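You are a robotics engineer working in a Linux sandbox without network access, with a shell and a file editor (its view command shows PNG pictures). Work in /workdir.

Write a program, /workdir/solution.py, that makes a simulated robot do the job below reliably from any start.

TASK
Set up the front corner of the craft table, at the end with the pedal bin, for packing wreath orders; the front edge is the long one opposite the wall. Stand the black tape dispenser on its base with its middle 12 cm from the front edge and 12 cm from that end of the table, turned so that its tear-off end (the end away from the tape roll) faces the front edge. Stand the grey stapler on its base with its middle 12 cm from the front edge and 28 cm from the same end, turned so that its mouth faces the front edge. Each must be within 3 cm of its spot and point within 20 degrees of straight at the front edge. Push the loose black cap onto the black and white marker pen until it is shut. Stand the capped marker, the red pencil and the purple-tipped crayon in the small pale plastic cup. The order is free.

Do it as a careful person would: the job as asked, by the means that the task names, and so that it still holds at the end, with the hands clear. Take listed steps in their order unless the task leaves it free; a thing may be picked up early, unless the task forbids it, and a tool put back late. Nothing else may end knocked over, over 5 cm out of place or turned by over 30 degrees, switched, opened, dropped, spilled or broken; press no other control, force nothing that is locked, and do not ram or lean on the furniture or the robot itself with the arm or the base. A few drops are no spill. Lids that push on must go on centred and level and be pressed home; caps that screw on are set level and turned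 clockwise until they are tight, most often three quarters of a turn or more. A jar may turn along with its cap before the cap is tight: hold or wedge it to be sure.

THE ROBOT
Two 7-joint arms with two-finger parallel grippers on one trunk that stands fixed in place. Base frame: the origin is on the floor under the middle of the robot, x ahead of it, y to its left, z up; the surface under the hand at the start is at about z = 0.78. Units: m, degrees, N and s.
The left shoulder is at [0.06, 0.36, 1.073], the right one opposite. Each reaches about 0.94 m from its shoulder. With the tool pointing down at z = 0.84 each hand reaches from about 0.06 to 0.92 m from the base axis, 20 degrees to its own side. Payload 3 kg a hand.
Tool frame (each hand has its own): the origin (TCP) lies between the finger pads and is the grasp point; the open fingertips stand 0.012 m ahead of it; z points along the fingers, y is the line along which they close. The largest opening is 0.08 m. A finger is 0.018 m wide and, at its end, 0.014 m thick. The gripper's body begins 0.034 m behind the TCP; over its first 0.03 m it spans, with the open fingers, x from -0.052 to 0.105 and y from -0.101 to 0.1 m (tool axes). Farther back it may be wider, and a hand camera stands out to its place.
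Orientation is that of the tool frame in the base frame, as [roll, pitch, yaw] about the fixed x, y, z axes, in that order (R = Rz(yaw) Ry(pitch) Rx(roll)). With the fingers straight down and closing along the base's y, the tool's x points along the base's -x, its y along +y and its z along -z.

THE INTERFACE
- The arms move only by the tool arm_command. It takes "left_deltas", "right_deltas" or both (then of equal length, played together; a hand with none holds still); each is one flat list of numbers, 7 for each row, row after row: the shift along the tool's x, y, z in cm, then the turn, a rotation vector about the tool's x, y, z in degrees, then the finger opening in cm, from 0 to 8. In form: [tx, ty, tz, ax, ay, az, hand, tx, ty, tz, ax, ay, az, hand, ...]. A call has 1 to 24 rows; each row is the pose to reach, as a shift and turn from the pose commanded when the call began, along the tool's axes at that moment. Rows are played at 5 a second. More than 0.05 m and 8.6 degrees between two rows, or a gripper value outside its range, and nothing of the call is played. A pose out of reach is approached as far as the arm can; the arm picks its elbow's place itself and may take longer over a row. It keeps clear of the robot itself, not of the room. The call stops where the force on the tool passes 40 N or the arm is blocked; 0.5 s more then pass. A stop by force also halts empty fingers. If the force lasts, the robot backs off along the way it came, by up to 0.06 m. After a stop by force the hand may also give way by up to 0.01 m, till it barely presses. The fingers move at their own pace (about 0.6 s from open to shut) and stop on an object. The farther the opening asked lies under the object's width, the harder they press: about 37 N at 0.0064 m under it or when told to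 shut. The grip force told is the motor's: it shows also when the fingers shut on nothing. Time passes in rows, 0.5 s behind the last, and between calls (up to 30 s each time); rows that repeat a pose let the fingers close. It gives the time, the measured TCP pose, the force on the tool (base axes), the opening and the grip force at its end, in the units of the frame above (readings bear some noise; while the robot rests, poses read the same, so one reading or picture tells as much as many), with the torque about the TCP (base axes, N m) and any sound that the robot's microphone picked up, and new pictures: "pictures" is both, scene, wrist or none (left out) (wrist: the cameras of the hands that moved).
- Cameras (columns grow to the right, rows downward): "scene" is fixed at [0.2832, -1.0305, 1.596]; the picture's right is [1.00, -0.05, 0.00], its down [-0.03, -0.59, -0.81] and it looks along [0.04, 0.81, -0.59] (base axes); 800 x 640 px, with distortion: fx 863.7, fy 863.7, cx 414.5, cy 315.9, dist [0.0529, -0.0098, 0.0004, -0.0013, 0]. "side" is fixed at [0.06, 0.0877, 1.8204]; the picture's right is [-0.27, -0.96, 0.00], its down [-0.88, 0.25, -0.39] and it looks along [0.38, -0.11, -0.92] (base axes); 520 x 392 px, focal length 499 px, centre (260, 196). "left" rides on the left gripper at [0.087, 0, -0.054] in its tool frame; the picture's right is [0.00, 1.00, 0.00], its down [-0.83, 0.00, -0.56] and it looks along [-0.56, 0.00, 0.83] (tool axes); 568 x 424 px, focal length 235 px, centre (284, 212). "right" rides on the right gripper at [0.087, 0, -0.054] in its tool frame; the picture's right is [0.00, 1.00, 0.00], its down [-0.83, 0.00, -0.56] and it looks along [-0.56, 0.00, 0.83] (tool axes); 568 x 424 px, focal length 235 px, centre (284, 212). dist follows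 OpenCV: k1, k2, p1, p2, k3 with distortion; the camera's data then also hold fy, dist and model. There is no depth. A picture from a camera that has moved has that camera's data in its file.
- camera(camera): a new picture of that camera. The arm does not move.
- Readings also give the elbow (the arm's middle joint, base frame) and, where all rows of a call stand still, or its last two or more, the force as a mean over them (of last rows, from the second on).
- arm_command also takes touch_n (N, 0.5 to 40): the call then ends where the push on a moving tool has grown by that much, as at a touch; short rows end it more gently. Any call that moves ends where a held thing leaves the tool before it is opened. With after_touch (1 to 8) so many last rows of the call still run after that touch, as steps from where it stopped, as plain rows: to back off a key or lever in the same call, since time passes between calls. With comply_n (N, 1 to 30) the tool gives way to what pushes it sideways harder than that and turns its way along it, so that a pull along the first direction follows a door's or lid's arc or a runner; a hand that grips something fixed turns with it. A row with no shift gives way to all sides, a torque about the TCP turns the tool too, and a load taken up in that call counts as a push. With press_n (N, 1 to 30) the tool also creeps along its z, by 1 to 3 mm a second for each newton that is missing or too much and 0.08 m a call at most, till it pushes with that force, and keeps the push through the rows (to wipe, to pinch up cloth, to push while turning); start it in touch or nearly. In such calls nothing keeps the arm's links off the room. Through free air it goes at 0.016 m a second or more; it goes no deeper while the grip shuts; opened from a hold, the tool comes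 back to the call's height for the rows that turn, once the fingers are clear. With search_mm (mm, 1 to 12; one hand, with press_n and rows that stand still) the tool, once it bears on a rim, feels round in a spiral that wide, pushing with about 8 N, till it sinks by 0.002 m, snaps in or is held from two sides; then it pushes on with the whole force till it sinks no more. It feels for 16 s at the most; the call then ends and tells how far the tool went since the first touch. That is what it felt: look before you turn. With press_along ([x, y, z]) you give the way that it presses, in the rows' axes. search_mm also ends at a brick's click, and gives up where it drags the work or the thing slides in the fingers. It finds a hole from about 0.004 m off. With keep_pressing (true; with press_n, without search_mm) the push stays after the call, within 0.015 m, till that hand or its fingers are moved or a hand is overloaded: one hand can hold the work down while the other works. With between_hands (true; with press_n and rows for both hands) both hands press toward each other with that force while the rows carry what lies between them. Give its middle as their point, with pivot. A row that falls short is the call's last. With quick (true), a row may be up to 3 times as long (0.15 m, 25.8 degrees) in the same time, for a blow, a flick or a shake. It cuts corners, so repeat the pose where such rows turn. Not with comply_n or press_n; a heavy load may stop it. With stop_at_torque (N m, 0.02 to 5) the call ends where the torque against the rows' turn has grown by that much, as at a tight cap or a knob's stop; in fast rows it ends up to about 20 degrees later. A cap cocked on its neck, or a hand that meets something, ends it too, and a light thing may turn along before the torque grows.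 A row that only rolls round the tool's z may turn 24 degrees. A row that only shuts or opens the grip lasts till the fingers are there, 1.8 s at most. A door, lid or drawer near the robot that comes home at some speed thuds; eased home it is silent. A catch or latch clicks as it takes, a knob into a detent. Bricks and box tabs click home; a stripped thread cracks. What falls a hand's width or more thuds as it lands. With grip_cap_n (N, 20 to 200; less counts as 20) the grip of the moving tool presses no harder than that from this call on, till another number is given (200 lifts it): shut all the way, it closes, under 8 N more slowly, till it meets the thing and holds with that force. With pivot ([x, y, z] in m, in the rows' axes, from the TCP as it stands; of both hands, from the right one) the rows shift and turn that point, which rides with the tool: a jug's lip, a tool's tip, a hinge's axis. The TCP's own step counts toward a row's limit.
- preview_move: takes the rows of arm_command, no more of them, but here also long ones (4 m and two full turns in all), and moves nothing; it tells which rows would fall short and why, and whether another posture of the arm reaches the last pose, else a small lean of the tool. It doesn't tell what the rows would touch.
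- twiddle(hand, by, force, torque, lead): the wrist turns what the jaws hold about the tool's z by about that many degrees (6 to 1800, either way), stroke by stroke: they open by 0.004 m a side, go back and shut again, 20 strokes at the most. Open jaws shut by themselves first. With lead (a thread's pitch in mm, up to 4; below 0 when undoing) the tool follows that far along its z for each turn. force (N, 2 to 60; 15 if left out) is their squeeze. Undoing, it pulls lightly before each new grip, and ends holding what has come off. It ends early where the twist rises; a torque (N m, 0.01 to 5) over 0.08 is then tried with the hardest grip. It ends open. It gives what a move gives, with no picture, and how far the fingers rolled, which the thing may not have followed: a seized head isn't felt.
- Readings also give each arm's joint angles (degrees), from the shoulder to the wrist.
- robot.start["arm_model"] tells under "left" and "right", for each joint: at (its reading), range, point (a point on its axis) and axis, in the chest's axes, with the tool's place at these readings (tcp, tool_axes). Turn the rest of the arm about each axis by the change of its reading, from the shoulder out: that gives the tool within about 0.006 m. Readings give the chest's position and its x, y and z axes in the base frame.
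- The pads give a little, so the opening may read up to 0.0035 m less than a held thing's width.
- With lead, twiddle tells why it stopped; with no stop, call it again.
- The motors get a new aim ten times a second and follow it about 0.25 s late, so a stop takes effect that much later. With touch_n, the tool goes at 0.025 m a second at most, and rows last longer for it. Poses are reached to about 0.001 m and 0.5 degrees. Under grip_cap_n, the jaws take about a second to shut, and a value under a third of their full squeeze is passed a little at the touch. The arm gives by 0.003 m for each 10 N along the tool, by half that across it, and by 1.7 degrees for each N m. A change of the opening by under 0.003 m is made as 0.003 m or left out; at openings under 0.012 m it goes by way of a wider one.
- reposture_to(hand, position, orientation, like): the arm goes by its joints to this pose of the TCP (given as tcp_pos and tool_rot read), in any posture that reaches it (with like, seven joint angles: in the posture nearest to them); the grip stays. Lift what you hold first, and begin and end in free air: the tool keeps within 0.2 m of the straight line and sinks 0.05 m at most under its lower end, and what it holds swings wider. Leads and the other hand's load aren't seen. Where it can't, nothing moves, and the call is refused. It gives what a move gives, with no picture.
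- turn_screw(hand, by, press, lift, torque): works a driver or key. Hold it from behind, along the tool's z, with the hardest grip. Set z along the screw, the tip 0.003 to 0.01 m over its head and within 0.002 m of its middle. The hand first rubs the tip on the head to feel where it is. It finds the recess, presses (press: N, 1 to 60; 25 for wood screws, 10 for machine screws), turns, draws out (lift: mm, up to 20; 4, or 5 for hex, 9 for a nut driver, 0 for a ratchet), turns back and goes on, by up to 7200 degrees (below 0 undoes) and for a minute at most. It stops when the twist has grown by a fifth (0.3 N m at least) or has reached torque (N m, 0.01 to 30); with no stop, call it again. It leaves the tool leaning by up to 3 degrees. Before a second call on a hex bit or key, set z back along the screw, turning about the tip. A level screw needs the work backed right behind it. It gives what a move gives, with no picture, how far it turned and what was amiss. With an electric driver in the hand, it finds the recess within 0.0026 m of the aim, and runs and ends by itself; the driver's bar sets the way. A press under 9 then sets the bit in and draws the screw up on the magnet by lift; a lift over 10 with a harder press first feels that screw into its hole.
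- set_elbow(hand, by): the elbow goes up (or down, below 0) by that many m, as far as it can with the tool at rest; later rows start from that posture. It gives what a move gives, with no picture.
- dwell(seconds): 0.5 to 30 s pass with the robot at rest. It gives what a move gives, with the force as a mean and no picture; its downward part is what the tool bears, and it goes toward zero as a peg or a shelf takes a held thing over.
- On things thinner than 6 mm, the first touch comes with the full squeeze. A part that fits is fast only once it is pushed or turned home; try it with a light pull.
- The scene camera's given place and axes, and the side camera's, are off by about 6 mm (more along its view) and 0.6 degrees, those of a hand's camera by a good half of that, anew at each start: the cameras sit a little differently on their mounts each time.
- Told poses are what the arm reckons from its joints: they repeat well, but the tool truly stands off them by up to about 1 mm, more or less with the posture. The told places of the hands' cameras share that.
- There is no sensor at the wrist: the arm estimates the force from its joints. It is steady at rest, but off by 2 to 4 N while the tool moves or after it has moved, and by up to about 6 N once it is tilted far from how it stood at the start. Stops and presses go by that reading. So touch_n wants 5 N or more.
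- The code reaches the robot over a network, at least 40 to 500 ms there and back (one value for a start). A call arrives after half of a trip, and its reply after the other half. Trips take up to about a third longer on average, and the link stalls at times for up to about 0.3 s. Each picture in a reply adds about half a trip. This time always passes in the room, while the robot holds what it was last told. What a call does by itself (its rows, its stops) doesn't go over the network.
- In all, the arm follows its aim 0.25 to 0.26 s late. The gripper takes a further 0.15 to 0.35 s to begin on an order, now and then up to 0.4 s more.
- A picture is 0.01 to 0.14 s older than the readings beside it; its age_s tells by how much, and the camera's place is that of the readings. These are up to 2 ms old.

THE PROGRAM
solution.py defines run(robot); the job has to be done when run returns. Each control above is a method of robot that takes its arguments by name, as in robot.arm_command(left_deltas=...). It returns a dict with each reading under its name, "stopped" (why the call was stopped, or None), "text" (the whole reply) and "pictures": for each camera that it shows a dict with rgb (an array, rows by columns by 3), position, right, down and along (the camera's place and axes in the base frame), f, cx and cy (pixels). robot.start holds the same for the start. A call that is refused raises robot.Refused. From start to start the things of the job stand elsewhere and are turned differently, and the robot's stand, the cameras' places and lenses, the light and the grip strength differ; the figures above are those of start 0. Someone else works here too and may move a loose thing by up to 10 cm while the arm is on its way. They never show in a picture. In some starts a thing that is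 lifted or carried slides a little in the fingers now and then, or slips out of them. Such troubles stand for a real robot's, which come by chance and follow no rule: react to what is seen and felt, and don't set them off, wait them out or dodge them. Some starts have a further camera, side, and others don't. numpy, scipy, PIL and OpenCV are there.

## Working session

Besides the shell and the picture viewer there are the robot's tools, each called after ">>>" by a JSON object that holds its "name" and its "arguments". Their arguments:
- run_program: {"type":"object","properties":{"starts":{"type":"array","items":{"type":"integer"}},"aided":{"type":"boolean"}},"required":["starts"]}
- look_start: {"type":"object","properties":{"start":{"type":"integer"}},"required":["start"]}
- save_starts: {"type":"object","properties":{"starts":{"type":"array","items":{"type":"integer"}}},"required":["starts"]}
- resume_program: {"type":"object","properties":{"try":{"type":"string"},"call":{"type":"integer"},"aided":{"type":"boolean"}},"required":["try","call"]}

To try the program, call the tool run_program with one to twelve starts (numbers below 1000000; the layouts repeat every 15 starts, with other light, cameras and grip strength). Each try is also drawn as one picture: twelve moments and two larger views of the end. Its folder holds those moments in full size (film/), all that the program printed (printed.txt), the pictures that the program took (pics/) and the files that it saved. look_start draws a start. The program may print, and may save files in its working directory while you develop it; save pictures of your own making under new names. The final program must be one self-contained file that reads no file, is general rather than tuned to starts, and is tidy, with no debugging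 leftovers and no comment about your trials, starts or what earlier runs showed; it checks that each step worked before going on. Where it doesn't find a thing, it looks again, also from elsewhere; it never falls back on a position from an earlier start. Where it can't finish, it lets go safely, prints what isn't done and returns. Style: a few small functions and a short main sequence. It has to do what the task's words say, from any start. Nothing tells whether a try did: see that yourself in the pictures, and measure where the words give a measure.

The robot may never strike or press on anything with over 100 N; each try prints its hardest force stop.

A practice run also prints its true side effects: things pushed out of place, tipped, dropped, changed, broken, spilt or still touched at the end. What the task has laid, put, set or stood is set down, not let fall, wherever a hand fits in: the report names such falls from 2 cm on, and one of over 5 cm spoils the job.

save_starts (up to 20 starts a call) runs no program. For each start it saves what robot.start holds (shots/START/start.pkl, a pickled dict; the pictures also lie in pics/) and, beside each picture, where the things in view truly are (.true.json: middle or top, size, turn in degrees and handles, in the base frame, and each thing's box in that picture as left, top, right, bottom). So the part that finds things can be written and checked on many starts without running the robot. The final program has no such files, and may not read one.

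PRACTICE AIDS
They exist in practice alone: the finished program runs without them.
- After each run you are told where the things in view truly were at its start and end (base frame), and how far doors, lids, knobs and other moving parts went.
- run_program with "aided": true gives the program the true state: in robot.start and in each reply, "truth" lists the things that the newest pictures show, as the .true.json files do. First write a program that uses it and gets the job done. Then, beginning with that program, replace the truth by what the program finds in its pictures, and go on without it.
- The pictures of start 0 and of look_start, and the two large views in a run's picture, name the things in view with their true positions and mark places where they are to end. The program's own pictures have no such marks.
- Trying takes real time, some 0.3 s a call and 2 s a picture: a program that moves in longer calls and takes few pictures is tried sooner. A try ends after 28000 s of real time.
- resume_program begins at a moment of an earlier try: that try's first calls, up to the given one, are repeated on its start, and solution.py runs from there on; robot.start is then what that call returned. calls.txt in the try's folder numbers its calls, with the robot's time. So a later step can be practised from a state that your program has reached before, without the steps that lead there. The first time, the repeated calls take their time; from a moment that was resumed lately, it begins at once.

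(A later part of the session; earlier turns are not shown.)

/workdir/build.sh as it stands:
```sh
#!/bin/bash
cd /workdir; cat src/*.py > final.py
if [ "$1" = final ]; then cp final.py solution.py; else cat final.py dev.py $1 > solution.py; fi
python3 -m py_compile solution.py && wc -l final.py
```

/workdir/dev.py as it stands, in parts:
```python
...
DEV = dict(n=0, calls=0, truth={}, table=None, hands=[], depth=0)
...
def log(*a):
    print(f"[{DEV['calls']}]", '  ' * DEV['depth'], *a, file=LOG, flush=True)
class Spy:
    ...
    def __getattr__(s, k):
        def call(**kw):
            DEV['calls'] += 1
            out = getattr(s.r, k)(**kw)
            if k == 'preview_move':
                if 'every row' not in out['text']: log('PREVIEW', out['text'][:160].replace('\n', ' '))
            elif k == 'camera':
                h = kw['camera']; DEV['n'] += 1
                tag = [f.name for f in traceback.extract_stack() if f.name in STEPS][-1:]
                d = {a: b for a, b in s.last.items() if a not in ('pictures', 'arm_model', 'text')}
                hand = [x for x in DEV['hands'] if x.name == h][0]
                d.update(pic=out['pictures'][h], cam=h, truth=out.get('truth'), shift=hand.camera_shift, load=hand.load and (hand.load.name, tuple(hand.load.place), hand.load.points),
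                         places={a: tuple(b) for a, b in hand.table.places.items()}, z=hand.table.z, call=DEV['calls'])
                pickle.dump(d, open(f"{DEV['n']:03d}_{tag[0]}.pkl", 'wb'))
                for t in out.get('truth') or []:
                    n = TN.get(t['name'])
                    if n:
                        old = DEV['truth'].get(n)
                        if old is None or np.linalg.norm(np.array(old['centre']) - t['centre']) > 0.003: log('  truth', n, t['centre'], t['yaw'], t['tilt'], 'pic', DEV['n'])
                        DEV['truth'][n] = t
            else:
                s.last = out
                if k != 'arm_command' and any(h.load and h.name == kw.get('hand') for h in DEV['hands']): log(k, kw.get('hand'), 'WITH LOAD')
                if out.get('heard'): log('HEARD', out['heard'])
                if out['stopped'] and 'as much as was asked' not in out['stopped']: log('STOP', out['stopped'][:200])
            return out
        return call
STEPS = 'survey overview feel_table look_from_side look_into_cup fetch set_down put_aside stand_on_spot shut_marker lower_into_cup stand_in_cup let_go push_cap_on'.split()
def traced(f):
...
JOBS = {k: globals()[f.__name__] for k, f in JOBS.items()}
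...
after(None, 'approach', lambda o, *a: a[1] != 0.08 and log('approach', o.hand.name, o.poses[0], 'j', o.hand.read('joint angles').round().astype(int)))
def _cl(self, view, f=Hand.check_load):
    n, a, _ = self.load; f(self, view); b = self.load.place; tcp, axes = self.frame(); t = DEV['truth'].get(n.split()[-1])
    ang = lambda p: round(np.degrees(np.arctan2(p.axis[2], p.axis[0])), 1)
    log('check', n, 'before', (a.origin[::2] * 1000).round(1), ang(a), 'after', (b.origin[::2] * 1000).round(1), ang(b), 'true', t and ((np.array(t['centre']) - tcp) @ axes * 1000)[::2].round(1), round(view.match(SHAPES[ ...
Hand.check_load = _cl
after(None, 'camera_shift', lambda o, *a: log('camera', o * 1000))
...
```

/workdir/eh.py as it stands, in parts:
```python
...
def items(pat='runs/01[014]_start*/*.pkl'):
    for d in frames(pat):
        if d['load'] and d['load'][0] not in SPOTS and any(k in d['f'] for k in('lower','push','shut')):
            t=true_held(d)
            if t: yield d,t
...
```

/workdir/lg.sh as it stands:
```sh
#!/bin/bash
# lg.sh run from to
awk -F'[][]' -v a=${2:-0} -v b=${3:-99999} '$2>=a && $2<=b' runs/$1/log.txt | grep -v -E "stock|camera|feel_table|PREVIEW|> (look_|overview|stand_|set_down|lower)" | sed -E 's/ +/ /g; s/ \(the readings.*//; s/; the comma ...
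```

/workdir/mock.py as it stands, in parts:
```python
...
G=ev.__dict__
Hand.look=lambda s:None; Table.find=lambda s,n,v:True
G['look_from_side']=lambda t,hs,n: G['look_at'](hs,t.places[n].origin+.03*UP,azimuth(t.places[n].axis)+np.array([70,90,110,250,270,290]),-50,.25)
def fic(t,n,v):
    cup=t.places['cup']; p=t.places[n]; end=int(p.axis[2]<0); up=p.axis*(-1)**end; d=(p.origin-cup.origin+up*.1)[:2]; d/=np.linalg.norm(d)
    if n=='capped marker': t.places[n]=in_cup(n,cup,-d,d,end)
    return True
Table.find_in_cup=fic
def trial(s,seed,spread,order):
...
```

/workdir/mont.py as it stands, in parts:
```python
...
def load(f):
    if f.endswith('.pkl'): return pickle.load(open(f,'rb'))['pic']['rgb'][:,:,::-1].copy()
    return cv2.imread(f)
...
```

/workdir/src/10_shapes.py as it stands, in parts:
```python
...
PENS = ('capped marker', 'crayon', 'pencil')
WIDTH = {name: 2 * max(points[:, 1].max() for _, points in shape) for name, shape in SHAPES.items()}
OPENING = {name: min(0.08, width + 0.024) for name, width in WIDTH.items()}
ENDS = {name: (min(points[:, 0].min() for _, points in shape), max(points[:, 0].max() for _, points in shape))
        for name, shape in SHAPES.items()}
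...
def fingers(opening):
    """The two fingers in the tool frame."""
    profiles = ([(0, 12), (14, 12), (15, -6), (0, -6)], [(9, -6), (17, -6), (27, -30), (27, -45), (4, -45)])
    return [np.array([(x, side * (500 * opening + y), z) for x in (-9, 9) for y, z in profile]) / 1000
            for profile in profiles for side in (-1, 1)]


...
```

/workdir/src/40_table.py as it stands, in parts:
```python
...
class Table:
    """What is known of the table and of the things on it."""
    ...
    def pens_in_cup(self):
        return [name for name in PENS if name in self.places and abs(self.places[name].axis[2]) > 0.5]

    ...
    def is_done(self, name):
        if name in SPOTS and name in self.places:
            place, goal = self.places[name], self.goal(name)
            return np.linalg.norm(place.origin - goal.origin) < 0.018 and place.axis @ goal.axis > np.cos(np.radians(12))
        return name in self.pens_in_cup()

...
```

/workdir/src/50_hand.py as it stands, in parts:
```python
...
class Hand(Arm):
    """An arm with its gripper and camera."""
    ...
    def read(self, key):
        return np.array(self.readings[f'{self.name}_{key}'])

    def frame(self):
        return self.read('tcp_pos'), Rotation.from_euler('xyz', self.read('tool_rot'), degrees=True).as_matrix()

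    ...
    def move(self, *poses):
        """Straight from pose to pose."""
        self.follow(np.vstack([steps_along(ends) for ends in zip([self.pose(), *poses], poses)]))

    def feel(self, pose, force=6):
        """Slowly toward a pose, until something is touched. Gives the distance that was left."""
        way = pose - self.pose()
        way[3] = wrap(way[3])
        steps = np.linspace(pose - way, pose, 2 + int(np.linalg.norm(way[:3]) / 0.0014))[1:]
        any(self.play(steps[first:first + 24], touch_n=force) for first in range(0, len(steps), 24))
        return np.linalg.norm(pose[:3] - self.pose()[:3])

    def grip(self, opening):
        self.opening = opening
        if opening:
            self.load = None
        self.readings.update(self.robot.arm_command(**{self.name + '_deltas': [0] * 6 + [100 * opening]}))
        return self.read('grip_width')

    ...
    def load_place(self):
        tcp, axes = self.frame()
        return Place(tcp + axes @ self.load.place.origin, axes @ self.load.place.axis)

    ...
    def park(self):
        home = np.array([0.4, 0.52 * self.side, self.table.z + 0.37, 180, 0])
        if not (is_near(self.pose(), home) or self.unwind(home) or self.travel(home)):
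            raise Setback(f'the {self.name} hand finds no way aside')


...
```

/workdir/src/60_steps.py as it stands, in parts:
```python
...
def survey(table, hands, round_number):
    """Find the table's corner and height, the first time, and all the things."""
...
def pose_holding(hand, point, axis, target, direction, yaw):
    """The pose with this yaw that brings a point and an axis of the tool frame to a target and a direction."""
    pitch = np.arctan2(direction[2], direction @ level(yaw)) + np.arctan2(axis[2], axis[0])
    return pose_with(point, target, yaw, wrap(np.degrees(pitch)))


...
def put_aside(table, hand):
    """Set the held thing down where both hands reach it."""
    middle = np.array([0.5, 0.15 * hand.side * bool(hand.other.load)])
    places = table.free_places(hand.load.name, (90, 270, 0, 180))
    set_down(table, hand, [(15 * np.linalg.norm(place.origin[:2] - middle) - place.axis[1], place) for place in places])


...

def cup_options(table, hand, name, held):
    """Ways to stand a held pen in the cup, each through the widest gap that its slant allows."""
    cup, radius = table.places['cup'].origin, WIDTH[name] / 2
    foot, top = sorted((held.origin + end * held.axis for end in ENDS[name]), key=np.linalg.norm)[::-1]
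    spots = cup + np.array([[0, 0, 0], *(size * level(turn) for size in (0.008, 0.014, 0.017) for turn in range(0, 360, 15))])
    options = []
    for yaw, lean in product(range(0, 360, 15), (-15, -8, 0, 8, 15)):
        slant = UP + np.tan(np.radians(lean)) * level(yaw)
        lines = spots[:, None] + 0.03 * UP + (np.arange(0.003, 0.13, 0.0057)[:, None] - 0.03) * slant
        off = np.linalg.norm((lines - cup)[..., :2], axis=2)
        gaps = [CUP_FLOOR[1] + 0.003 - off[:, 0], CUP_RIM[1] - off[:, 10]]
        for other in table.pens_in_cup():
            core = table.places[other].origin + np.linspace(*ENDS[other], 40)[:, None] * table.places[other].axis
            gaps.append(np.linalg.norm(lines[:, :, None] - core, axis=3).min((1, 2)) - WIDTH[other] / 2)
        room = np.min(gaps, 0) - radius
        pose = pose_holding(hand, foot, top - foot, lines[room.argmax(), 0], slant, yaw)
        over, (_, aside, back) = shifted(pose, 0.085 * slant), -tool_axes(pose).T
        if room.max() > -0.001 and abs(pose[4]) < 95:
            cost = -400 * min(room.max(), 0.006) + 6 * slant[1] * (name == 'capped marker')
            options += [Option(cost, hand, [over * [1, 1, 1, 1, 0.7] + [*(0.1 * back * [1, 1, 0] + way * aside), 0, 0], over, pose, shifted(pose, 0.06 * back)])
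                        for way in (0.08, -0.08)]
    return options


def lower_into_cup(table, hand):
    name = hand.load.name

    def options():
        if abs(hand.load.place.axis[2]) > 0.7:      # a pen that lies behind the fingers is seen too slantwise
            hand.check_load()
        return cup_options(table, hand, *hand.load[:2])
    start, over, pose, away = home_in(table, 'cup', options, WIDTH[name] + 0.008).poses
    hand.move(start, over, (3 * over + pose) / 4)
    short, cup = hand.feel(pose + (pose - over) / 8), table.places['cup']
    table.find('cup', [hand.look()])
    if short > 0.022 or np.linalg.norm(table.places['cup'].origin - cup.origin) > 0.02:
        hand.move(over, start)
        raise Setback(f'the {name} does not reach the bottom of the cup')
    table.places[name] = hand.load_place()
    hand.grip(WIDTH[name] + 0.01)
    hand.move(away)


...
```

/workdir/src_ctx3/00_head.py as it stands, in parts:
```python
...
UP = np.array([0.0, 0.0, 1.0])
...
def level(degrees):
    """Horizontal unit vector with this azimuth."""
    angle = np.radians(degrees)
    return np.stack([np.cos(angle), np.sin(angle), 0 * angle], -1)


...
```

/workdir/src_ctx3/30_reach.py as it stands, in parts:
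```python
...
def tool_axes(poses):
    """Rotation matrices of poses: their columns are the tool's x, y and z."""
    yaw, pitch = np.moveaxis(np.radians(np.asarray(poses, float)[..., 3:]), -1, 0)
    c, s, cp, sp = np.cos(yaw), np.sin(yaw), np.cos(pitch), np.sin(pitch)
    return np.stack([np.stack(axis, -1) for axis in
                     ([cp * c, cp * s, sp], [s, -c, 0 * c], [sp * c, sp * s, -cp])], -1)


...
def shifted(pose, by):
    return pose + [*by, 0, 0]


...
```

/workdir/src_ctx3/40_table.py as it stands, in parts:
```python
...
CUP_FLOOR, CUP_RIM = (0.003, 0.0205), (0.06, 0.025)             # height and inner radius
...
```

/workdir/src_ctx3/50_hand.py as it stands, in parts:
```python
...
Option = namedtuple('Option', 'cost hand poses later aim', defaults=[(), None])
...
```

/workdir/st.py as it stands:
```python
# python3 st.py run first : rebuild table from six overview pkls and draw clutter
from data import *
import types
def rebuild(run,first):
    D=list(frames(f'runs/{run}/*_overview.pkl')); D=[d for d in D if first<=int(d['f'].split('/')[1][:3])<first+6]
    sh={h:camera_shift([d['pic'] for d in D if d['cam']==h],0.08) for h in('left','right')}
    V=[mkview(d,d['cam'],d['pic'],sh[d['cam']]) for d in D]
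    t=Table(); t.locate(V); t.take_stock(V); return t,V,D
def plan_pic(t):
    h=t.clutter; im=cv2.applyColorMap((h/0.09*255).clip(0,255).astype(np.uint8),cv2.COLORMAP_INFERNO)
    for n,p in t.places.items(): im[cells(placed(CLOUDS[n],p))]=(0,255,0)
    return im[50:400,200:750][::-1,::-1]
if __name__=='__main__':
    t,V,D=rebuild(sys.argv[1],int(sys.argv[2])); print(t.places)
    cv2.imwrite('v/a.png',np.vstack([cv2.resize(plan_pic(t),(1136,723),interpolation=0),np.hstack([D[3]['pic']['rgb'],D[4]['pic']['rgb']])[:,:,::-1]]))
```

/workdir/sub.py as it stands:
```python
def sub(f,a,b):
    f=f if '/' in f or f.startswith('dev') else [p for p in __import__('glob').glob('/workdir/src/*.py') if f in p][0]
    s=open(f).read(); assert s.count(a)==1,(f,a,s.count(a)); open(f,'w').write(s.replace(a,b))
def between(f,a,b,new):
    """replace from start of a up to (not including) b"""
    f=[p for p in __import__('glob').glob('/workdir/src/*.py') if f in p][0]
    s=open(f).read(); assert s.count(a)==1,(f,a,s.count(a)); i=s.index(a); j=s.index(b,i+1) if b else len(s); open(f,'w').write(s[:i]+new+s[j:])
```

```bash
cd /workdir && python3 - <<'E'
from sub import *
between('60_','def cup_options(','def lower_into_cup','''def widest_gap(table, radius, slant, yaw):
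    """Where on the cup's floor a pen that comes down along a slant has most room, and how much. Its aim is least sure toward yaw."""
    cup, heights = table.places['cup'].origin, np.linspace(CUP_FLOOR[0], 0.13, 23)[:, None]
    spots = cup + np.array([[0, 0, 0], *(size * level(turn) for size in (0.008, 0.014, 0.017) for turn in range(0, 360, 15))])
    lines = spots[:, None] + 0.03 * UP + (heights - 0.03) * slant + np.reshape([0, -0.006, 0.006], (3, 1, 1, 1)) * level(yaw)
    off = np.linalg.norm((lines - cup)[..., :2], axis=-1)
    gaps = [CUP_FLOOR[1] + 0.003 - off[..., 0], CUP_RIM[1] - off[..., 10]]
    for name in table.pens_in_cup():
        origin, axis = table.places[name]
        nearest = origin + np.clip((lines - origin) @ axis, *ENDS[name])[..., None] * axis
        gaps.append(np.linalg.norm(lines - nearest, axis=-1).min(-1) - WIDTH[name] / 2)
    room = np.min(gaps, 0) - radius
    room = (room[0] + room.min(0)) / 2
    return lines[0, room.argmax(), 0], room.max()


def cup_options(table, hand, name, held):
    """Ways to stand a held pen in the cup: from a look beside the cup, over it, down into it, and away."""
    foot, top = sorted((held.origin + end * held.axis for end in ENDS[name]), key=np.linalg.norm)[::-1]
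    options = []
    for yaw, lean in product(range(0, 360, 15), (-15, -8, 0, 8, 15)):
        slant = UP + np.tan(np.radians(lean)) * level(yaw)
        spot, room = widest_gap(table, WIDTH[name] / 2, slant, yaw)
        pose = pose_holding(hand, foot, top - foot, spot, slant, yaw)
        over, (_, aside, back) = shifted(pose, 0.085 * slant), -tool_axes(pose).T
        if room > -0.003 and abs(pose[4]) < 95:
            cost = -400 * min(room, 0.006) + 6 * slant[1] * (name == 'capped marker')
            beside = shifted(over * [1, 1, 1, 1, 0.7], 0.1 * back * [1, 1, 0])
            options += [Option(cost, hand, [shifted(beside, way * aside), over, pose, shifted(pose, 0.06 * back)]) for way in (0.08, -0.08)]
    return options


''')
open('src/90_main.py','w').write('''

ROUNDS, TRIES = 16, 6       # surveys in all, and tries at one job


def let_go(table, hands):
    """Set down whatever is still held, and take the hands out of the way."""
    for hand in hands[::-1]:
        if hand.load:
            put_aside(table, hand)
    for hand in hands:
        hand.park()


def give_up(table, hands):
    """The last resort: lower what is held straight down and open the fingers."""
    for hand in hands:
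        with suppress(Setback):
            if hand.load:
                hand.feel(shifted(hand.pose(), (table.z - hand.pose()[2]) * UP))
                hand.grip(OPENING[hand.load.name])
                hand.move(shifted(hand.pose(), 0.15 * UP))


def report(table):
    for name in JOBS:
        if not table.is_done(name):
            print(f'Not done: the {name} is not in its place.')
        elif name in PENS and name not in table.seen_in_cup:
            print(f'Not confirmed: the {name} was stood in the cup but is not to be seen there.')
        else:
            print(f'Done: the {name} is in its place.')


def run(robot):
    table, readings = Table(), dict(robot.start)
    hands = left, right = [Hand(robot, name, readings, table) for name in ('left', 'right')]
    left.other, right.other = right, left
    failures = dict.fromkeys([None, *JOBS], 0)
    for round_number in range(ROUNDS):
        name = None
        try:
            if round_number:
                let_go(table, hands)
            survey(table, hands, round_number)
            to_do = [name for name in JOBS if not table.is_done(name) and failures[name] < TRIES]
            if not to_do:
                break
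            for name in sorted(to_do, key=lambda name: failures[name] // 2):
                JOBS[name](table, hands, name)
        except (Setback, robot.Refused) as trouble:
            print(f'Setback: {trouble}')
            failures[name] += 1
    with suppress(Setback, robot.Refused):
        let_go(table, hands)
    give_up(table, hands)
    report(table)
''')
s=open('dev.py').read()
a=s.index('def _cl('); b=s.index("Hand.check_load = _cl")
s=s[:a]+'''def _cl(self, f=Hand.check_load):
    n, a, _ = self.load; f(self); b = self.load.place; tcp, axes = self.frame(); t = DEV['truth'].get(n.split()[-1])
    ang = lambda p: round(np.degrees(np.arctan2(p.axis[2], p.axis[0])), 1)
    log('check', n, 'before', (a.origin[::2] * 1000).round(1), ang(a), 'after', (b.origin[::2] * 1000).round(1), ang(b), 'tilt', round(np.degrees(np.arccos(abs(self.load_place().axis[2])))), 'true', t and ((np.array(t['centre']) - tcp) @ axes * 1000)[::2].round(1), t and t['tilt'])
'''+s[b:]
s=s.replace("let_go push_cap_on'","let_go push_cap_on stand_cap_up'")
s=s.replace("            out = getattr(s.r, k)(**kw)\n","            try: out = getattr(s.r, k)(**kw)\n            except s.Refused as e:\n                DEV['calls'] -= 1; log('REFUSED', k, e, {a: np.round(b, 2).tolist() for a, b in kw.items() if a in ('position', 'orientation')}); raise\n")
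open('dev.py','w').write(s)
E
cat > dev_short.py <<'E'
ROUNDS = 6
E
sed -i 's/^Hand.look=lambda s:None;/Hand.check_load=lambda s:None; Hand.look=lambda s:None;/; s/    return True\nTable.find_in_cup//' mock.py && python3 - <<'E'
s=open('/workdir/mock.py').read()
s=s.replace("    return True\nTable.find_in_cup=fic","    t.seen_in_cup.add(n); return True\nTable.find_in_cup=fic")
open('/workdir/mock.py','w').write(s)
E
./build.sh dev_short.py; export OMP_NUM_THREADS=1; (timeout 570 python3 mock.py 0 7 0 0 > m1.txt 2>&1 & timeout 570 python3 mock.py 8 14 0 0 > m2.txt 2>&1; wait); cat m1.txt m2.txt
```

```text
1245 final.py
0  OK mark 0.08 cap 0.16 capp 0.09 disp 0.03 stap 0.03 cray 0.09 penc 0.1  []
1  OK mark 0.05 cap 0.16 capp 0.09 disp 0.03 stap 0.03 cray 0.09 penc 0.1  []
2  OK mark 0.08 cap 0.16 capp 0.09 disp 0.03 stap 0.03 cray 0.09 penc 0.1  []
3  OK mark 0.08 cap 0.16 capp 0.09 disp 0.03 stap 0.03 cray 0.09 penc 0.1  []
4  OK mark 0.07 cap 0.16 capp 0.09 disp 0.03 stap 0.03 cray 0.09 penc 0.09  []
5  OK mark 0.07 cap 0.16 capp 0.09 disp 0.03 stap 0.03 cray 0.09 penc 0.09  []
6  OK mark 0.05 cap 0.16 capp 0.11 disp 0.03 stap 0.03 cray 0.09 penc 0.1  []
7  OK mark 0.09 cap 0.19 capp 0.09 disp 0.03 stap 0.03 cray 0.09 penc 0.1  []
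8  OK mark 0.09 cap 0.16 capp 0.09 disp 0.04 stap 0.03 cray 0.09 penc 0.1  []
9  OK mark 0.05 cap 0.16 capp 0.09 disp 0.03 stap 0.03 cray 0.09 penc 0.1  []
10  OK mark 0.08 cap 0.16 capp 0.1 disp 0.03 stap 0.03 cray 0.09 penc 0.1  []
11  OK mark 0.07 cap 0.16 capp 0.09 disp 0.03 stap 0.03 cray 0.09 penc 0.1  []
12  OK mark 0.09 cap 0.16 capp 0.09 disp 0.03 stap 0.03 cray 0.09 penc 0.1 ['marker'] []
13  OK mark 0.09 cap 0.19 capp 0.09 disp 0.04 stap 0.03 cray 0.09 penc 0.1  []
14  OK mark 0.05 cap 0.16 capp 0.09 disp 0.03 stap 0.03 cray 0.09 penc 0.09  []
```

>>> {"name": "run_program", "arguments": {"starts": [3,7,9,10,11,12], "aided": true}}

```text
start 3: the program ran to its end; ended at 1121 s after 645 calls; force stops 1, the hardest at 40 N; side effects: none; picture: runs/016_start3/film.png
truly, at the start (base frame, m): marker pen middle [0.541, -0.01, 0.789], turned 0.0 degrees; glue stick cup middle [0.672, 0.069, 0.81], turned -140.0 degrees; pencil middle [0.349, 0.113, 0.784], turned -110.0 degrees; crayon middle [0.431, 0.39, 0.784], turned 10.0 degrees; tape dispenser middle [0.48, 0.1, 0.816], turned -120.0 degrees; craft table right corner top [0.43, -0.11, 0.78], turned -90.0 degrees; stapler middle [0.521, 0.448, 0.796], turned -90.0 degrees; bead jar lid middle [0.815, -0.155, 0.859], turned -90.0 degrees; marker pen cap middle [0.54, -0.21, 0.802], turned -90.0 degrees; small bowl middle [0.71, -0.08, 0.801], turned -90.0 degrees; sponge middle [0.73, -0.24, 0.796]; bead jar middle [0.815, -0.155, 0.821], turned -90.0 degrees; brush water jar middle [0.87, -0.26, 0.822], turned -90.0 degrees; stapler arm middle [0.521, 0.446, 0.821], turned to -0.0 degrees (shut 0.0, open 9.0); paint dish middle [0.885, -0.06, 0.793], turned -90.0 degrees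; plywood plaque middle [0.85, 0.08, 0.783], turned -86.0 degrees
truly, at the end (base frame, m): marker pen middle [0.671, 0.055, 0.841], turned -170.0 degrees; glue stick cup middle [0.672, 0.069, 0.81], turned -137.0 degrees; pencil middle [0.672, 0.1, 0.858], turned -69.0 degrees; crayon middle [0.655, 0.07, 0.828], turned 120.0 degrees; tape dispenser middle [0.421, -0.207, 0.816], turned 1.0 degrees; craft table right corner top [0.43, -0.11, 0.78], turned -90.0 degrees; stapler middle [0.423, -0.047, 0.796], turned 0.0 degrees
truly, parts that move: stapler arm turns from 0 (shut) to 9 (open) degrees: -0 at the start, -0 to -0 on the way, -0 at the end
Setback: the dispenser slipped out of the fingers
Setback: the crayon does not reach the bottom of the cup
Setback: the crayon is not to be seen in the cup
Setback: the pencil slipped out of the fingers
Done: the capped marker is in its place.
Done: the dispenser is in its place.
Done: the stapler is in its place.
Not confirmed: the crayon was stood in the cup but is not to be seen there.
Done: the pencil is in its place.
cpu 152 calls 645

start 7: the program did not end by itself; ended at 23 s after 22 calls; force stops 0; side effects: none; picture: runs/016_start7/film.png
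truly, at the start (base frame, m): marker pen middle [0.541, -0.01, 0.789], turned 0.0 degrees; glue stick cup middle [0.714, 0.135, 0.81], turned -107.0 degrees; pencil middle [0.384, 0.138, 0.784], turned 97.0 degrees; crayon middle [0.402, 0.281, 0.784], turned -20.0 degrees; tape dispenser middle [0.519, 0.145, 0.816], turned -120.0 degrees; craft table right corner top [0.43, -0.11, 0.78], turned -90.0 degrees; stapler middle [0.371, 0.441, 0.796], turned -90.0 degrees; stapler arm middle [0.371, 0.44, 0.821], turned to -0.0 degrees (shut 0.0, open 9.0); marker pen cap middle [0.54, -0.21, 0.802], turned -90.0 degrees; bead jar lid middle [0.815, -0.155, 0.859], turned -90.0 degrees; small bowl middle [0.71, -0.08, 0.801], turned -90.0 degrees; sponge middle [0.73, -0.24, 0.796]; bead jar middle [0.815, -0.155, 0.821], turned -90.0 degrees
truly, at the end (base frame, m): marker pen middle [0.541, -0.01, 0.789], turned 0.0 degrees; glue stick cup middle [0.714, 0.135, 0.81], turned -107.0 degrees; pencil middle [0.384, 0.138, 0.784], turned 97.0 degrees; crayon middle [0.402, 0.281, 0.784], turned -20.0 degrees; tape dispenser middle [0.519, 0.145, 0.816], turned -120.0 degrees; craft table right corner top [0.43, -0.11, 0.78], turned -90.0 degrees; stapler middle [0.371, 0.441, 0.796], turned -90.0 degrees; bead jar lid middle [0.815, -0.155, 0.859], turned -90.0 degrees; sponge middle [0.73, -0.24, 0.796]; bead jar middle [0.815, -0.155, 0.821], turned -90.0 degrees; marker pen cap middle [0.54, -0.21, 0.802], turned -90.0 degrees; small bowl middle [0.71, -0.08, 0.801], turned -90.0 degrees; brush water jar middle [0.87, -0.26, 0.822], turned -90.0 degrees; stapler arm middle [0.371, 0.44, 0.821], turned to -0.0 degrees (shut 0.0, open 9.0); paint dish middle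 [0.885, -0.06, 0.793], turned -90.0 degrees; craft brush middle [0.99, -0.199, 0.784], turned -87.0 degrees
truly, parts that move: stapler arm turns from 0 (shut) to 9 (open) degrees: -0 at the start, -0 to -0 on the way, -0 at the end

start 9: the program ran to its end; ended at 650 s after 361 calls; force stops 0; side effects: none; picture: runs/016_start9/film.png
truly, at the start (base frame, m): marker pen middle [0.541, -0.16, 0.789], turned 0.0 degrees; glue stick cup middle [0.747, -0.042, 0.81], turned 21.0 degrees; pencil middle [0.327, -0.015, 0.784], turned -84.0 degrees; crayon middle [0.468, 0.269, 0.784], turned -57.0 degrees; tape dispenser middle [0.492, 0.017, 0.816], turned -120.0 degrees; craft table right corner top [0.43, -0.26, 0.78], turned -90.0 degrees; stapler middle [0.313, 0.257, 0.796], turned -90.0 degrees; marker pen cap middle [0.54, -0.36, 0.802], turned -90.0 degrees; bead jar lid middle [0.815, -0.305, 0.859], turned -90.0 degrees; small bowl middle [0.71, -0.23, 0.801], turned -90.0 degrees; sponge middle [0.73, -0.39, 0.796]; stapler arm middle [0.313, 0.256, 0.821], turned to -0.0 degrees (shut 0.0, open 9.0); bead jar middle [0.815, -0.305, 0.821], turned -90.0 degrees
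truly, at the end (base frame, m): marker pen middle [0.745, -0.057, 0.84], turned -176.0 degrees; glue stick cup middle [0.746, -0.043, 0.81], turned 22.0 degrees; pencil middle [0.327, -0.015, 0.784], turned -84.0 degrees; crayon middle [0.729, -0.047, 0.83], turned 124.0 degrees; tape dispenser middle [0.42, -0.357, 0.816], turned 0.0 degrees; craft table right corner top [0.43, -0.26, 0.78], turned -90.0 degrees; stapler middle [0.42, -0.196, 0.796], turned 0.0 degrees
truly, parts that move: stapler arm turns from 0 (shut) to 9 (open) degrees: -0 at the start, -0 to 0.7 on the way, -0 at the end
Setback: no hand has room and reach for it
Setback: no hand has room and reach for it
Setback: no hand has room and reach for it
Setback: no hand has room and reach for it
Setback: no hand has room and reach for it
Setback: no hand has room and reach for it
Done: the capped marker is in its place.
Done: the dispenser is in its place.
Done: the stapler is in its place.
Not confirmed: the crayon was stood in the cup but is not to be seen there.
Not done: the pencil is not in its place.
cpu 108 calls 361

start 10: the program ran to its end; ended at 499 s after 259 calls; force stops 0; side effects: none; picture: runs/016_start10/film.png
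truly, at the start (base frame, m): marker pen middle [0.541, -0.16, 0.789], turned 0.0 degrees; glue stick cup middle [0.614, -0.125, 0.81], turned 6.0 degrees; pencil middle [0.35, -0.07, 0.784], turned -90.0 degrees; crayon middle [0.498, 0.365, 0.784], turned -7.0 degrees; tape dispenser middle [0.48, -0.05, 0.816], turned -120.0 degrees; craft table right corner top [0.43, -0.26, 0.78], turned -90.0 degrees; stapler middle [0.332, 0.241, 0.796], turned -90.0 degrees; marker pen cap middle [0.54, -0.36, 0.802], turned -90.0 degrees; bead jar lid middle [0.815, -0.305, 0.859], turned -90.0 degrees; small bowl middle [0.71, -0.23, 0.801], turned -90.0 degrees; sponge middle [0.73, -0.39, 0.796]; plywood plaque middle [0.85, -0.07, 0.783], turned -86.0 degrees; bead jar middle [0.815, -0.305, 0.821], turned -90.0 degrees; welcome sign middle [0.813, 0.422, 0.801], turned -84.0 degrees; stapler arm middle [0.332, 0.24, 0.821], turned to -0.0 degrees (shut 0.0, open 9.0); brush water jar middle [0.87, -0.41, 0.822], turned -90.0 degrees
truly, at the end (base frame, m): marker pen middle [0.612, -0.141, 0.84], turned -174.0 degrees; glue stick cup middle [0.614, -0.126, 0.81], turned 5.0 degrees; pencil middle [0.6, -0.1, 0.86], turned -89.0 degrees; crayon middle [0.626, -0.119, 0.824], turned -88.0 degrees; tape dispenser middle [0.421, -0.357, 0.816], turned 0.0 degrees; craft table right corner top [0.43, -0.26, 0.78], turned -90.0 degrees; stapler middle [0.422, -0.197, 0.796], turned 0.0 degrees
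truly, parts that move: stapler arm turns from 0 (shut) to 9 (open) degrees: -0 at the start, -0 to 3.3 on the way, -0 at the end
Done: the capped marker is in its place.
Done: the dispenser is in its place.
Done: the stapler is in its place.
Done: the crayon is in its place.
Done: the pencil is in its place.
cpu 90 calls 259

start 11: the program ran to its end; ended at 717 s after 284 calls; force stops 1, the hardest at 40 N; side effects: none; picture: runs/016_start11/film.png
truly, at the start (base frame, m): marker pen middle [0.541, -0.16, 0.789], turned 0.0 degrees; glue stick cup middle [0.681, -0.112, 0.81], turned 1.0 degrees; pencil middle [0.366, -0.025, 0.784], turned -100.0 degrees; crayon middle [0.527, 0.296, 0.784], turned -35.0 degrees; tape dispenser middle [0.52, 0.0, 0.816], turned -120.0 degrees; craft table right corner top [0.43, -0.26, 0.78], turned -90.0 degrees; stapler middle [0.4, 0.309, 0.796], turned -90.0 degrees; marker pen cap middle [0.54, -0.36, 0.802], turned -90.0 degrees; bead jar lid middle [0.815, -0.305, 0.859], turned -90.0 degrees; small bowl middle [0.71, -0.23, 0.801], turned -90.0 degrees; sponge middle [0.73, -0.39, 0.796]; bead jar middle [0.815, -0.305, 0.821], turned -90.0 degrees; plywood plaque middle [0.85, -0.07, 0.783], turned -86.0 degrees; brush water jar middle [0.87, -0.41, 0.822], turned -90.0 degrees; stapler arm middle [0.4, 0.308, 0.821], turned to -0.0 degrees (shut 0.0, open 9.0); welcome sign middle [0.813, 0.422, 0.801], turned -84.0 degrees
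truly, at the end (base frame, m): marker pen middle [0.686, -0.128, 0.841], turned 170.0 degrees; glue stick cup middle [0.682, -0.113, 0.81], turned 0.0 degrees; pencil middle [0.657, -0.115, 0.869], turned 33.0 degrees; crayon middle [0.673, -0.12, 0.823], turned 88.0 degrees; tape dispenser middle [0.415, -0.36, 0.816], turned 0.0 degrees; craft table right corner top [0.43, -0.26, 0.78], turned -90.0 degrees; stapler middle [0.416, -0.199, 0.796], turned -1.0 degrees
truly, parts that move: stapler arm turns from 0 (shut) to 9 (open) degrees: -0 at the start, -0 to 0.1 on the way, -0 at the end
Setback: the stapler slipped out of the fingers
Done: the capped marker is in its place.
Done: the dispenser is in its place.
Done: the stapler is in its place.
Done: the crayon is in its place.
Done: the pencil is in its place.
cpu 102 calls 284

start 12: the program ran to its end; ended at 834 s after 467 calls; force stops 0; side effects: none; picture: runs/016_start12/film.png
truly, at the start (base frame, m): marker pen middle [0.691, -0.11, 0.789], turned 0.0 degrees; glue stick cup middle [0.741, 0.017, 0.81], turned 101.0 degrees; pencil middle [0.468, 0.077, 0.784], turned 92.0 degrees; crayon middle [0.637, 0.186, 0.784], turned -40.0 degrees; tape dispenser middle [0.63, 0.0, 0.816], turned -120.0 degrees; craft table right corner top [0.58, -0.21, 0.78], turned -90.0 degrees; stapler middle [0.467, 0.327, 0.796], turned -90.0 degrees; stapler arm middle [0.467, 0.326, 0.821], turned to -0.0 degrees (shut 0.0, open 9.0); marker pen cap middle [0.69, -0.31, 0.802], turned -90.0 degrees; small bowl middle [0.86, -0.18, 0.801], turned -90.0 degrees; sponge middle [0.88, -0.34, 0.796]
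truly, at the end (base frame, m): marker pen middle [0.742, 0.002, 0.84], turned -175.0 degrees; glue stick cup middle [0.743, 0.016, 0.81], turned 101.0 degrees; pencil middle [0.748, 0.013, 0.869], turned -171.0 degrees; crayon middle [0.731, 0.025, 0.825], turned -97.0 degrees; tape dispenser middle [0.57, -0.309, 0.816], turned 0.0 degrees; craft table right corner top [0.58, -0.21, 0.78], turned -90.0 degrees; stapler middle [0.571, -0.149, 0.796], turned 0.0 degrees
truly, parts that move: stapler arm turns from 0 (shut) to 9 (open) degrees: -0 at the start, -0 to -0 on the way, -0 at the end
Setback: the fingers missed the pencil
Setback: the cup is not where it was
Setback: no hand has room and reach for it
Setback: no hand has room and reach for it
Setback: no hand has room and reach for it
Setback: the cup is not where it was
Done: the capped marker is in its place.
Done: the dispenser is in its place.
Done: the stapler is in its place.
Done: the crayon is in its place.
Not confirmed: the pencil was stood in the cup but is not to be seen there.
cpu 122 calls 462
```

```bash
cd /workdir
ls runs/016_start7; cat runs/016_start7/printed.txt | tail; tail -5 runs/016_start7/log.txt | cut -c1-300; tail -3 runs/016_start7/calls.txt; W=160 ./lg.sh 016_start3 | grep -v -E "truth|> fetch|grip " | head -120
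```

```text
001_overview.pkl
002_overview.pkl
003_overview.pkl
004_overview.pkl
005_overview.pkl
006_overview.pkl
calls.txt
film
film.png
log.txt
pics
printed.txt
solution.py
[5]        truth dispenser [0.519, 0.145, 0.816] -120.0 0 pic 1
[5]        truth stapler [0.371, 0.441, 0.796] -90.0 0 pic 1
[11]      camera [-1.6 -0.4 -0.2]
[16]        truth cap [0.54, -0.21, 0.802] -90.0 0 pic 4
[22]      camera [-2.1  0.6  2.8]
20 20.8 s preview_move
21 23.1 s arm_command
22 23.2 s camera
[0] > survey
[26] approach left [ 0.4 0.473 0.83 180. 0. ] j [-22 1 4 164 0 15 -18]
[28] feel left left mm 42.3 F [-0.4 -0.1 -0.6]
[35] approach right [ 0.44 0.273 0.83 180. 0. ] j [58 51 1 77 -1 52 59]
[37] feel right left mm 42.2 F [ 0.3 -1.3 0.5]
[38] > shut_marker
[44] approach left [ 0.538 -0.019 0.874 89.821 10. ] j [ 40 29 1 108 -10 50 -43]
[45] find marker True 0.83 err mm [0.9, 0.9, -0.3] az 90 tilt 90 true 0.0 90
[48] feel left left mm 0.5 F [0.2 0.6 3.4]
[72] approach left [ 0.5 0.133 0.903 270. 55. ] j [ 24 10 -10 140 82 55 37]
[74] approach right [ 0.538 -0.211 0.898 210. 0. ] j [ -4 9 21 137 -6 34 -8]
[75] find cap True 0.88 err mm [-2.0, -1.0, 0.2] az 0 tilt 0 true -90.0 0
[78] feel right left mm 0.4 F [-0.7 -1.1 1. ]
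[81] approach right [ 0.5 -0.115 1.005 270. -44.9 ] j [ -41 -10 59 140 70 55 -120]
[82] > push_cap_on left right
[83] check cap before [ 0. 15.1] 90.1 after [-0.7 15.1] 93.0 tilt 48 true [-1.9 14.8] 45
[85] check marker before [9.2 6.3] 10.0 after [8.2 7. ] 10.0 tilt 45 true [8.3 7.6] 44
[89] feel right left mm 1.1 F [-0.2 -3.2 1.1]
[90] HEARD snap
[90] STOP stopped in row 10 (right hand): it sank and bears again, or is held from two sides
[93] check capped marker before [-3.7 67.3] -86.7 after [-2.4 67.9] -90.1 tilt 43 true [-2.9 67.4] 44
[97] approach right [ 0.59 -0.007 0.991 270. -10.596] j [ -2 21 36 110 -4 48 -55]
[98] find cup True 0.72 err mm [-1.6, 0.4, -0.3] az 0 tilt 0 true -140.0 0
[99] check capped marker before [-2.4 67.9] -90.1 after [-2.3 68.5] -89.3 tilt 11 true [-2.5 68.1] 11
[102] feel right left mm 13.4 F [ 0.7 -1.1 0.4]
[103] find cup True 0.61 err mm [-1.4, -0.3, -0.3] az 0 tilt 0 true -140.0 0
[108] find cup True 0.72 err mm [-1.6, 0.9, -0.3] az 0 tilt 0 true -140.0 0
[113] find cup True 0.75 err mm [-0.9, 0.1, -0.3] az 0 tilt 0 true -140.0 0
[113] in cup capped marker True [0.4, 0.72] err mm [-0.5, -0.4, -3.2] az -91 tilt 26 true -173.0 29
[118] find dispenser True 0.84 err mm [-1.5, -0.4, -36.3] az 60 tilt 90 true -120.0 0
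[123] find dispenser True 0.84 err mm [-1.2, -0.5, -36.3] az 60 tilt 90 true -120.0 0
[126] feel right left mm 1.1 F [-0.1 -1.6 0.4]
[129] STOP stopped in row 9 (right hand): the held thing left the tool
[130] SETBACK the dispenser slipped out of the fingers
[130] > let_go
[132] > survey
[155] find cup True 0.73 err mm [-1.1, 0.9, -0.3] az 0 tilt 0 true -140.0 0
[160] find cup True 0.6 err mm [-1.6, 0.9, -0.3] az 0 tilt 0 true -140.0 0
[160] in cup capped marker True [0.63, 0.57] err mm [-1.4, 0.3, -3.3] az -91 tilt 26 true -173.0 29
[163] find dispenser True 0.82 err mm [-1.5, -1.7, -36.3] az 91 tilt 90 true -89.0 0
[168] find dispenser True 0.84 err mm [-1.2, 0.0, -36.3] az 91 tilt 90 true -89.0 0
[171] feel right left mm 0.5 F [-0.7 -1. -0.3]
[175] feel right left mm 8.1 F [-0.3 -0.3 -6.6]
[178] find dispenser True 0.8 err mm [3.5, -0.4, -36.3] az -179 tilt 90 true 1.0 0
[181] find dispenser True 0.7 err mm [-0.5, 1.8, -36.3] az -177 tilt 90 true 1.0 0
[186] find stapler True 0.67 err mm [0.3, 2.3, -16.3] az 89 tilt 90 true -90.0 0
[190] approach left [ 0.521 0.445 0.906 89.463 0. ] j [ -9 3 -2 143 1 34 -101]
[191] find stapler True 0.71 err mm [0.5, 2.3, -16.3] az 89 tilt 90 true -90.0 0
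[194] feel left left mm 1.0 F [-0.9 0.1 0.2]
[197] approach left [ 0.424 -0.047 0.856 -180. -0.099] j [ 38 20 10 128 -6 32 52]
[198] feel left left mm 7.9 F [ 0.4 0.5 -1.3]
[201] find stapler True 0.77 err mm [-2.0, 0.9, -16.3] az 180 tilt 90 true 0.0 0
[206] find stapler True 0.71 err mm [-0.7, 0.5, -16.3] az 180 tilt 90 true 0.0 0
[210] approach left [ 0.458 0.4 0.874 9.821 -10. ] j [ 4 1 -10 150 2 40 -177]
[211] find crayon True 0.76 err mm [0.1, 0.3, -0.3] az 10 tilt 90 true 10.0 0
[214] feel left left mm 0.6 F [-2.8 -0.2 1.6]
[257] reposture_to left WITH LOAD
[259] approach left [ 0.575 0.198 0.941 270. 62.02 ] j [ 0 15 1 128 73 67 40]
[260] find cup True 0.76 err mm [0.9, -1.7, -0.3] az 0 tilt 0 true -140.0 0
[262] feel left left mm 45.3 F [ 0.3 -3.7 2.3]
[263] find cup False 0.44 err mm [-0.1, -1.7, -0.3] az 0 tilt 0 true -140.0 0
[264] SETBACK the crayon does not reach the bottom of the cup
[264] > let_go
[264] > put_aside left
[267] approach left [ 0.52 0.102 0.823 90. -9.4 ] j [ 0 24 26 134 -4 20 -62]
[268] feel left left mm 8.1 F [-0.9 1.1 3. ]
[271] find crayon True 0.79 err mm [-0.1, 1.0, -0.3] az 90 tilt 90 true 90.0 0
[273] > survey
[298] find cup True 0.74 err mm [-1.4, 0.9, -0.3] az 0 tilt 0 true -140.0 0
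[303] find cup True 0.61 err mm [-1.9, 0.5, -0.3] az 0 tilt 0 true -140.0 0
[303] in cup capped marker True [0.65, 0.6] err mm [-2.6, 0.9, -3.3] az -88 tilt 26 true -174.0 29
[309] approach left [ 0.521 0.108 0.874 89.463 -10. ] j [ 25 14 3 135 17 28 -78]
[310] find crayon True 0.78 err mm [-0.1, 1.0, -0.3] az 89 tilt 90 true 90.0 0
[313] feel left left mm 0.5 F [-2.1 1. 2. ]
[356] reposture_to left WITH LOAD
[358] approach left [ 0.523 0.132 0.942 300. 61.53 ] j [ 21 2 -2 145 118 41 32]
[359] find cup True 0.76 err mm [2.1, -1.4, -0.3] az 0 tilt 0 true -140.0 0
[362] feel left left mm 14.1 F [-0.6 -0.8 2.8]
[363] find cup False 0.45 err mm [2.1, -1.4, -0.3] az 0 tilt 0 true -140.0 0
[370] find cup True 0.68 err mm [-1.1, 1.8, -0.3] az 0 tilt 0 true -138.0 0
[375] find cup True 0.74 err mm [-0.6, 1.4, -0.3] az 0 tilt 0 true -138.0 0
[375] in cup capped marker True [0.6, 0.69] err mm [0.6, 1.9, -3.2] az -88 tilt 26 true -171.0 29
[375] in cup crayon False False err mm [-0.3, -7.0, 4.7] az 121 tilt 8 true 117.0 114
[380] find cup True 0.71 err mm [0.4, 0.6, -0.3] az 0 tilt 0 true -138.0 0
[380] in cup crayon False False err mm [0.7, -7.7, 4.7] az 121 tilt 8 true 117.0 114
[385] find cup True 0.63 err mm [-0.6, 0.6, -0.3] az 0 tilt 0 true -138.0 0
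[385] in cup crayon False False err mm [-0.3, -7.7, 4.7] az 121 tilt 8 true 117.0 114
[385] SETBACK the crayon is not to be seen in the cup
[385] > let_go
[387] > survey
[410] find cup True 0.71 err mm [-1.9, 0.3, -0.3] az 0 tilt 0 true -138.0 0
[415] find cup True 0.58 err mm [-2.4, 1.0, -0.3] az 0 tilt 0 true -138.0 0
[415] in cup capped marker True [0.62, 0.58] err mm [-3.0, 1.4, -3.3] az -89 tilt 26 true -171.0 29
[415] in cup crayon False False err mm [-2.1, -7.4, 4.7] az 121 tilt 8 true 117.0 114
[422] find cup True 0.77 err mm [-0.6, 1.8, -0.3] az 0 tilt 0 true -138.0 0
[422] in cup crayon False False err mm [-0.3, -6.6, 4.7] az 121 tilt 8 true 117.0 114
[427] find cup True 0.67 err mm [-0.4, 1.0, -0.3] az 0 tilt 0 true -138.0 0
[427] in cup crayon False False err mm [-0.1, -7.4, 4.7] az 121 tilt 8 true 117.0 114
[431] approach left [ 0.362 0.162 0.874 70.179 -10. ] j [ 37 -8 -4 164 24 23 -99]
[432] find pencil True 0.78 err mm [-1.0, -3.2, -0.6] az -110 tilt 90 true -110.0 0
[435] STOP stopped in row 5 (left hand): the force on the tool passed its limit at 40 N
[435] feel left left mm 0.2 F [-2.3 1.3 0.7]
[477] STOP stopped in row 5 (left hand): the held thing left the tool
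[478] SETBACK the pencil slipped out of the fingers
[478] > let_go
[480] > survey
[503] find cup True 0.71 err mm [-1.4, 0.1, -0.3] az 0 tilt 0 true -138.0 0
[508] find cup True 0.58 err mm [-2.1, 0.8, -0.3] az 0 tilt 0 true -138.0 0
[508] in cup capped marker True [0.63, 0.57] err mm [-2.8, 1.2, -3.3] az -89 tilt 26 true -171.0 29
[508] in cup crayon False False err mm [-1.8, -7.6, 4.7] az 121 tilt 8 true 117.0 114
[515] find cup True 0.77 err mm [-0.6, 1.4, -0.3] az 0 tilt 0 true -138.0 0
[515] in cup crayon False False err mm [-0.3, -7.0, 4.7] az 121 tilt 8 true 117.0 114
[520] find cup True 0.68 err mm [0.1, 0.8, -0.3] az 0 tilt 0 true -138.0 0
[520] in cup crayon False False err mm [0.4, -7.6, 4.7] az 121 tilt 8 true 117.0 114
[524] approach left [ 0.361 0.181 0.874 71.432 -10. ] j [ 33 -9 -3 165 24 24 -100]
[525] find pencil True 0.8 err mm [-0.7, -4.0, -0.6] az -108 tilt 90 true -108.0 72
[528] feel left left mm 0.5 F [-1.3 0.9 -1. ]
[571] reposture_to left WITH LOAD
[573] approach left [ 0.58 0.159 1.006 285. 55.859] j [ 7 3 4 134 81 49 55]
[574] find cup True 0.69 err mm [0.1, -2.2, -0.3] az 0 tilt 0 true -138.0 0
```

```bash
cd /workdir && export OMP_NUM_THREADS=1 && cat > t6.py <<'E'
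import faulthandler; faulthandler.enable()
from st import *
import resource
t0=time.time(); t,V,D=rebuild('016_start7',1); print(time.time()-t0, list(t.places), resource.getrusage(resource.RUSAGE_SELF).ru_maxrss/1e3)
E
timeout 300 python3 t6.py; free -m; grep PREVIEW runs/016_start3/log.txt | awk -F'[][]' '$2>214 && $2<258' | cut -c1-190 | sed -E 's/ +/ /g' | awk 'NR%4==1'
```

```text
22.0085506439209 ['dispenser', 'stapler', 'cup', 'marker', 'pencil', 'crayon', 'cap'] 836.3
               total        used        free      shared  buff/cache   available
Mem:            3984         353        3280          13         573        3631
Swap:              0           0           0
[216] PREVIEW left hand would fall short: row 15, 16, 17, 18, 19, 20, 21, 22, 23, 24 (row 15: joint 2, 7 at its end (1 is at the shoulder); short by 0.003 m and 75.0 degrees;
[220] PREVIEW left hand would fall short: row 14, 15, 16, 17, 18, 19, 20, 21, 22, 23, 24 (row 14: joint 2, 7 at its end (1 is at the shoulder); short by 0.004 m and 74.0 degr
[224] PREVIEW left hand would fall short: row 15, 16, 17, 18, 19, 20, 21, 22, 23, 24 (row 15: joint 2, 7 at its end (1 is at the shoulder); short by 0.005 m and 81.0 degrees;
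[228] PREVIEW left hand would fall short: row 14, 15, 16, 17, 18, 19, 20, 21, 22, 23, 24 (row 14: joint 2, 7 at its end (1 is at the shoulder); short by 0.002 m and 81.0 degr
[232] PREVIEW left hand would fall short: row 14, 15, 16, 17, 18, 19, 20, 21, 22, 23, 24 (row 14: joint 2, 7 at its end (1 is at the shoulder); short by 0.004 m and 87.0 degr
[236] PREVIEW left hand would fall short: row 13, 14, 15, 16, 17, 18, 19, 20, 22, 23, 24 (row 13: joint 2, 7 at its end (1 is at the shoulder); short by 0.004 m and 90.0 degr
[240] PREVIEW left hand would fall short: row 13, 14, 15, 16, 17, 18 (row 13: joint 2, 7 at its end (1 is at the shoulder); short by 0.003 m and 84.0 degrees; another posture
[244] PREVIEW left hand would fall short: row 13, 14, 15, 16, 17, 18, 22, 23, 24 (row 13: joint 2, 7 at its end (1 is at the shoulder); short by 0.004 m and 79.0 degrees; ano
[248] PREVIEW left hand would fall short: row 15, 16, 17, 18, 19, 20, 21, 22, 23, 24 (row 15: joint 2, 7 at its end (1 is at the shoulder); short by 0.003 m and 79.0 degrees;
[252] PREVIEW left hand would fall short: row 14, 15, 16, 17, 18, 19, 20, 21, 22, 23, 24 (row 14: joint 2, 7 at its end (1 is at the shoulder); short by 0.002 m and 77.0 degr
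```

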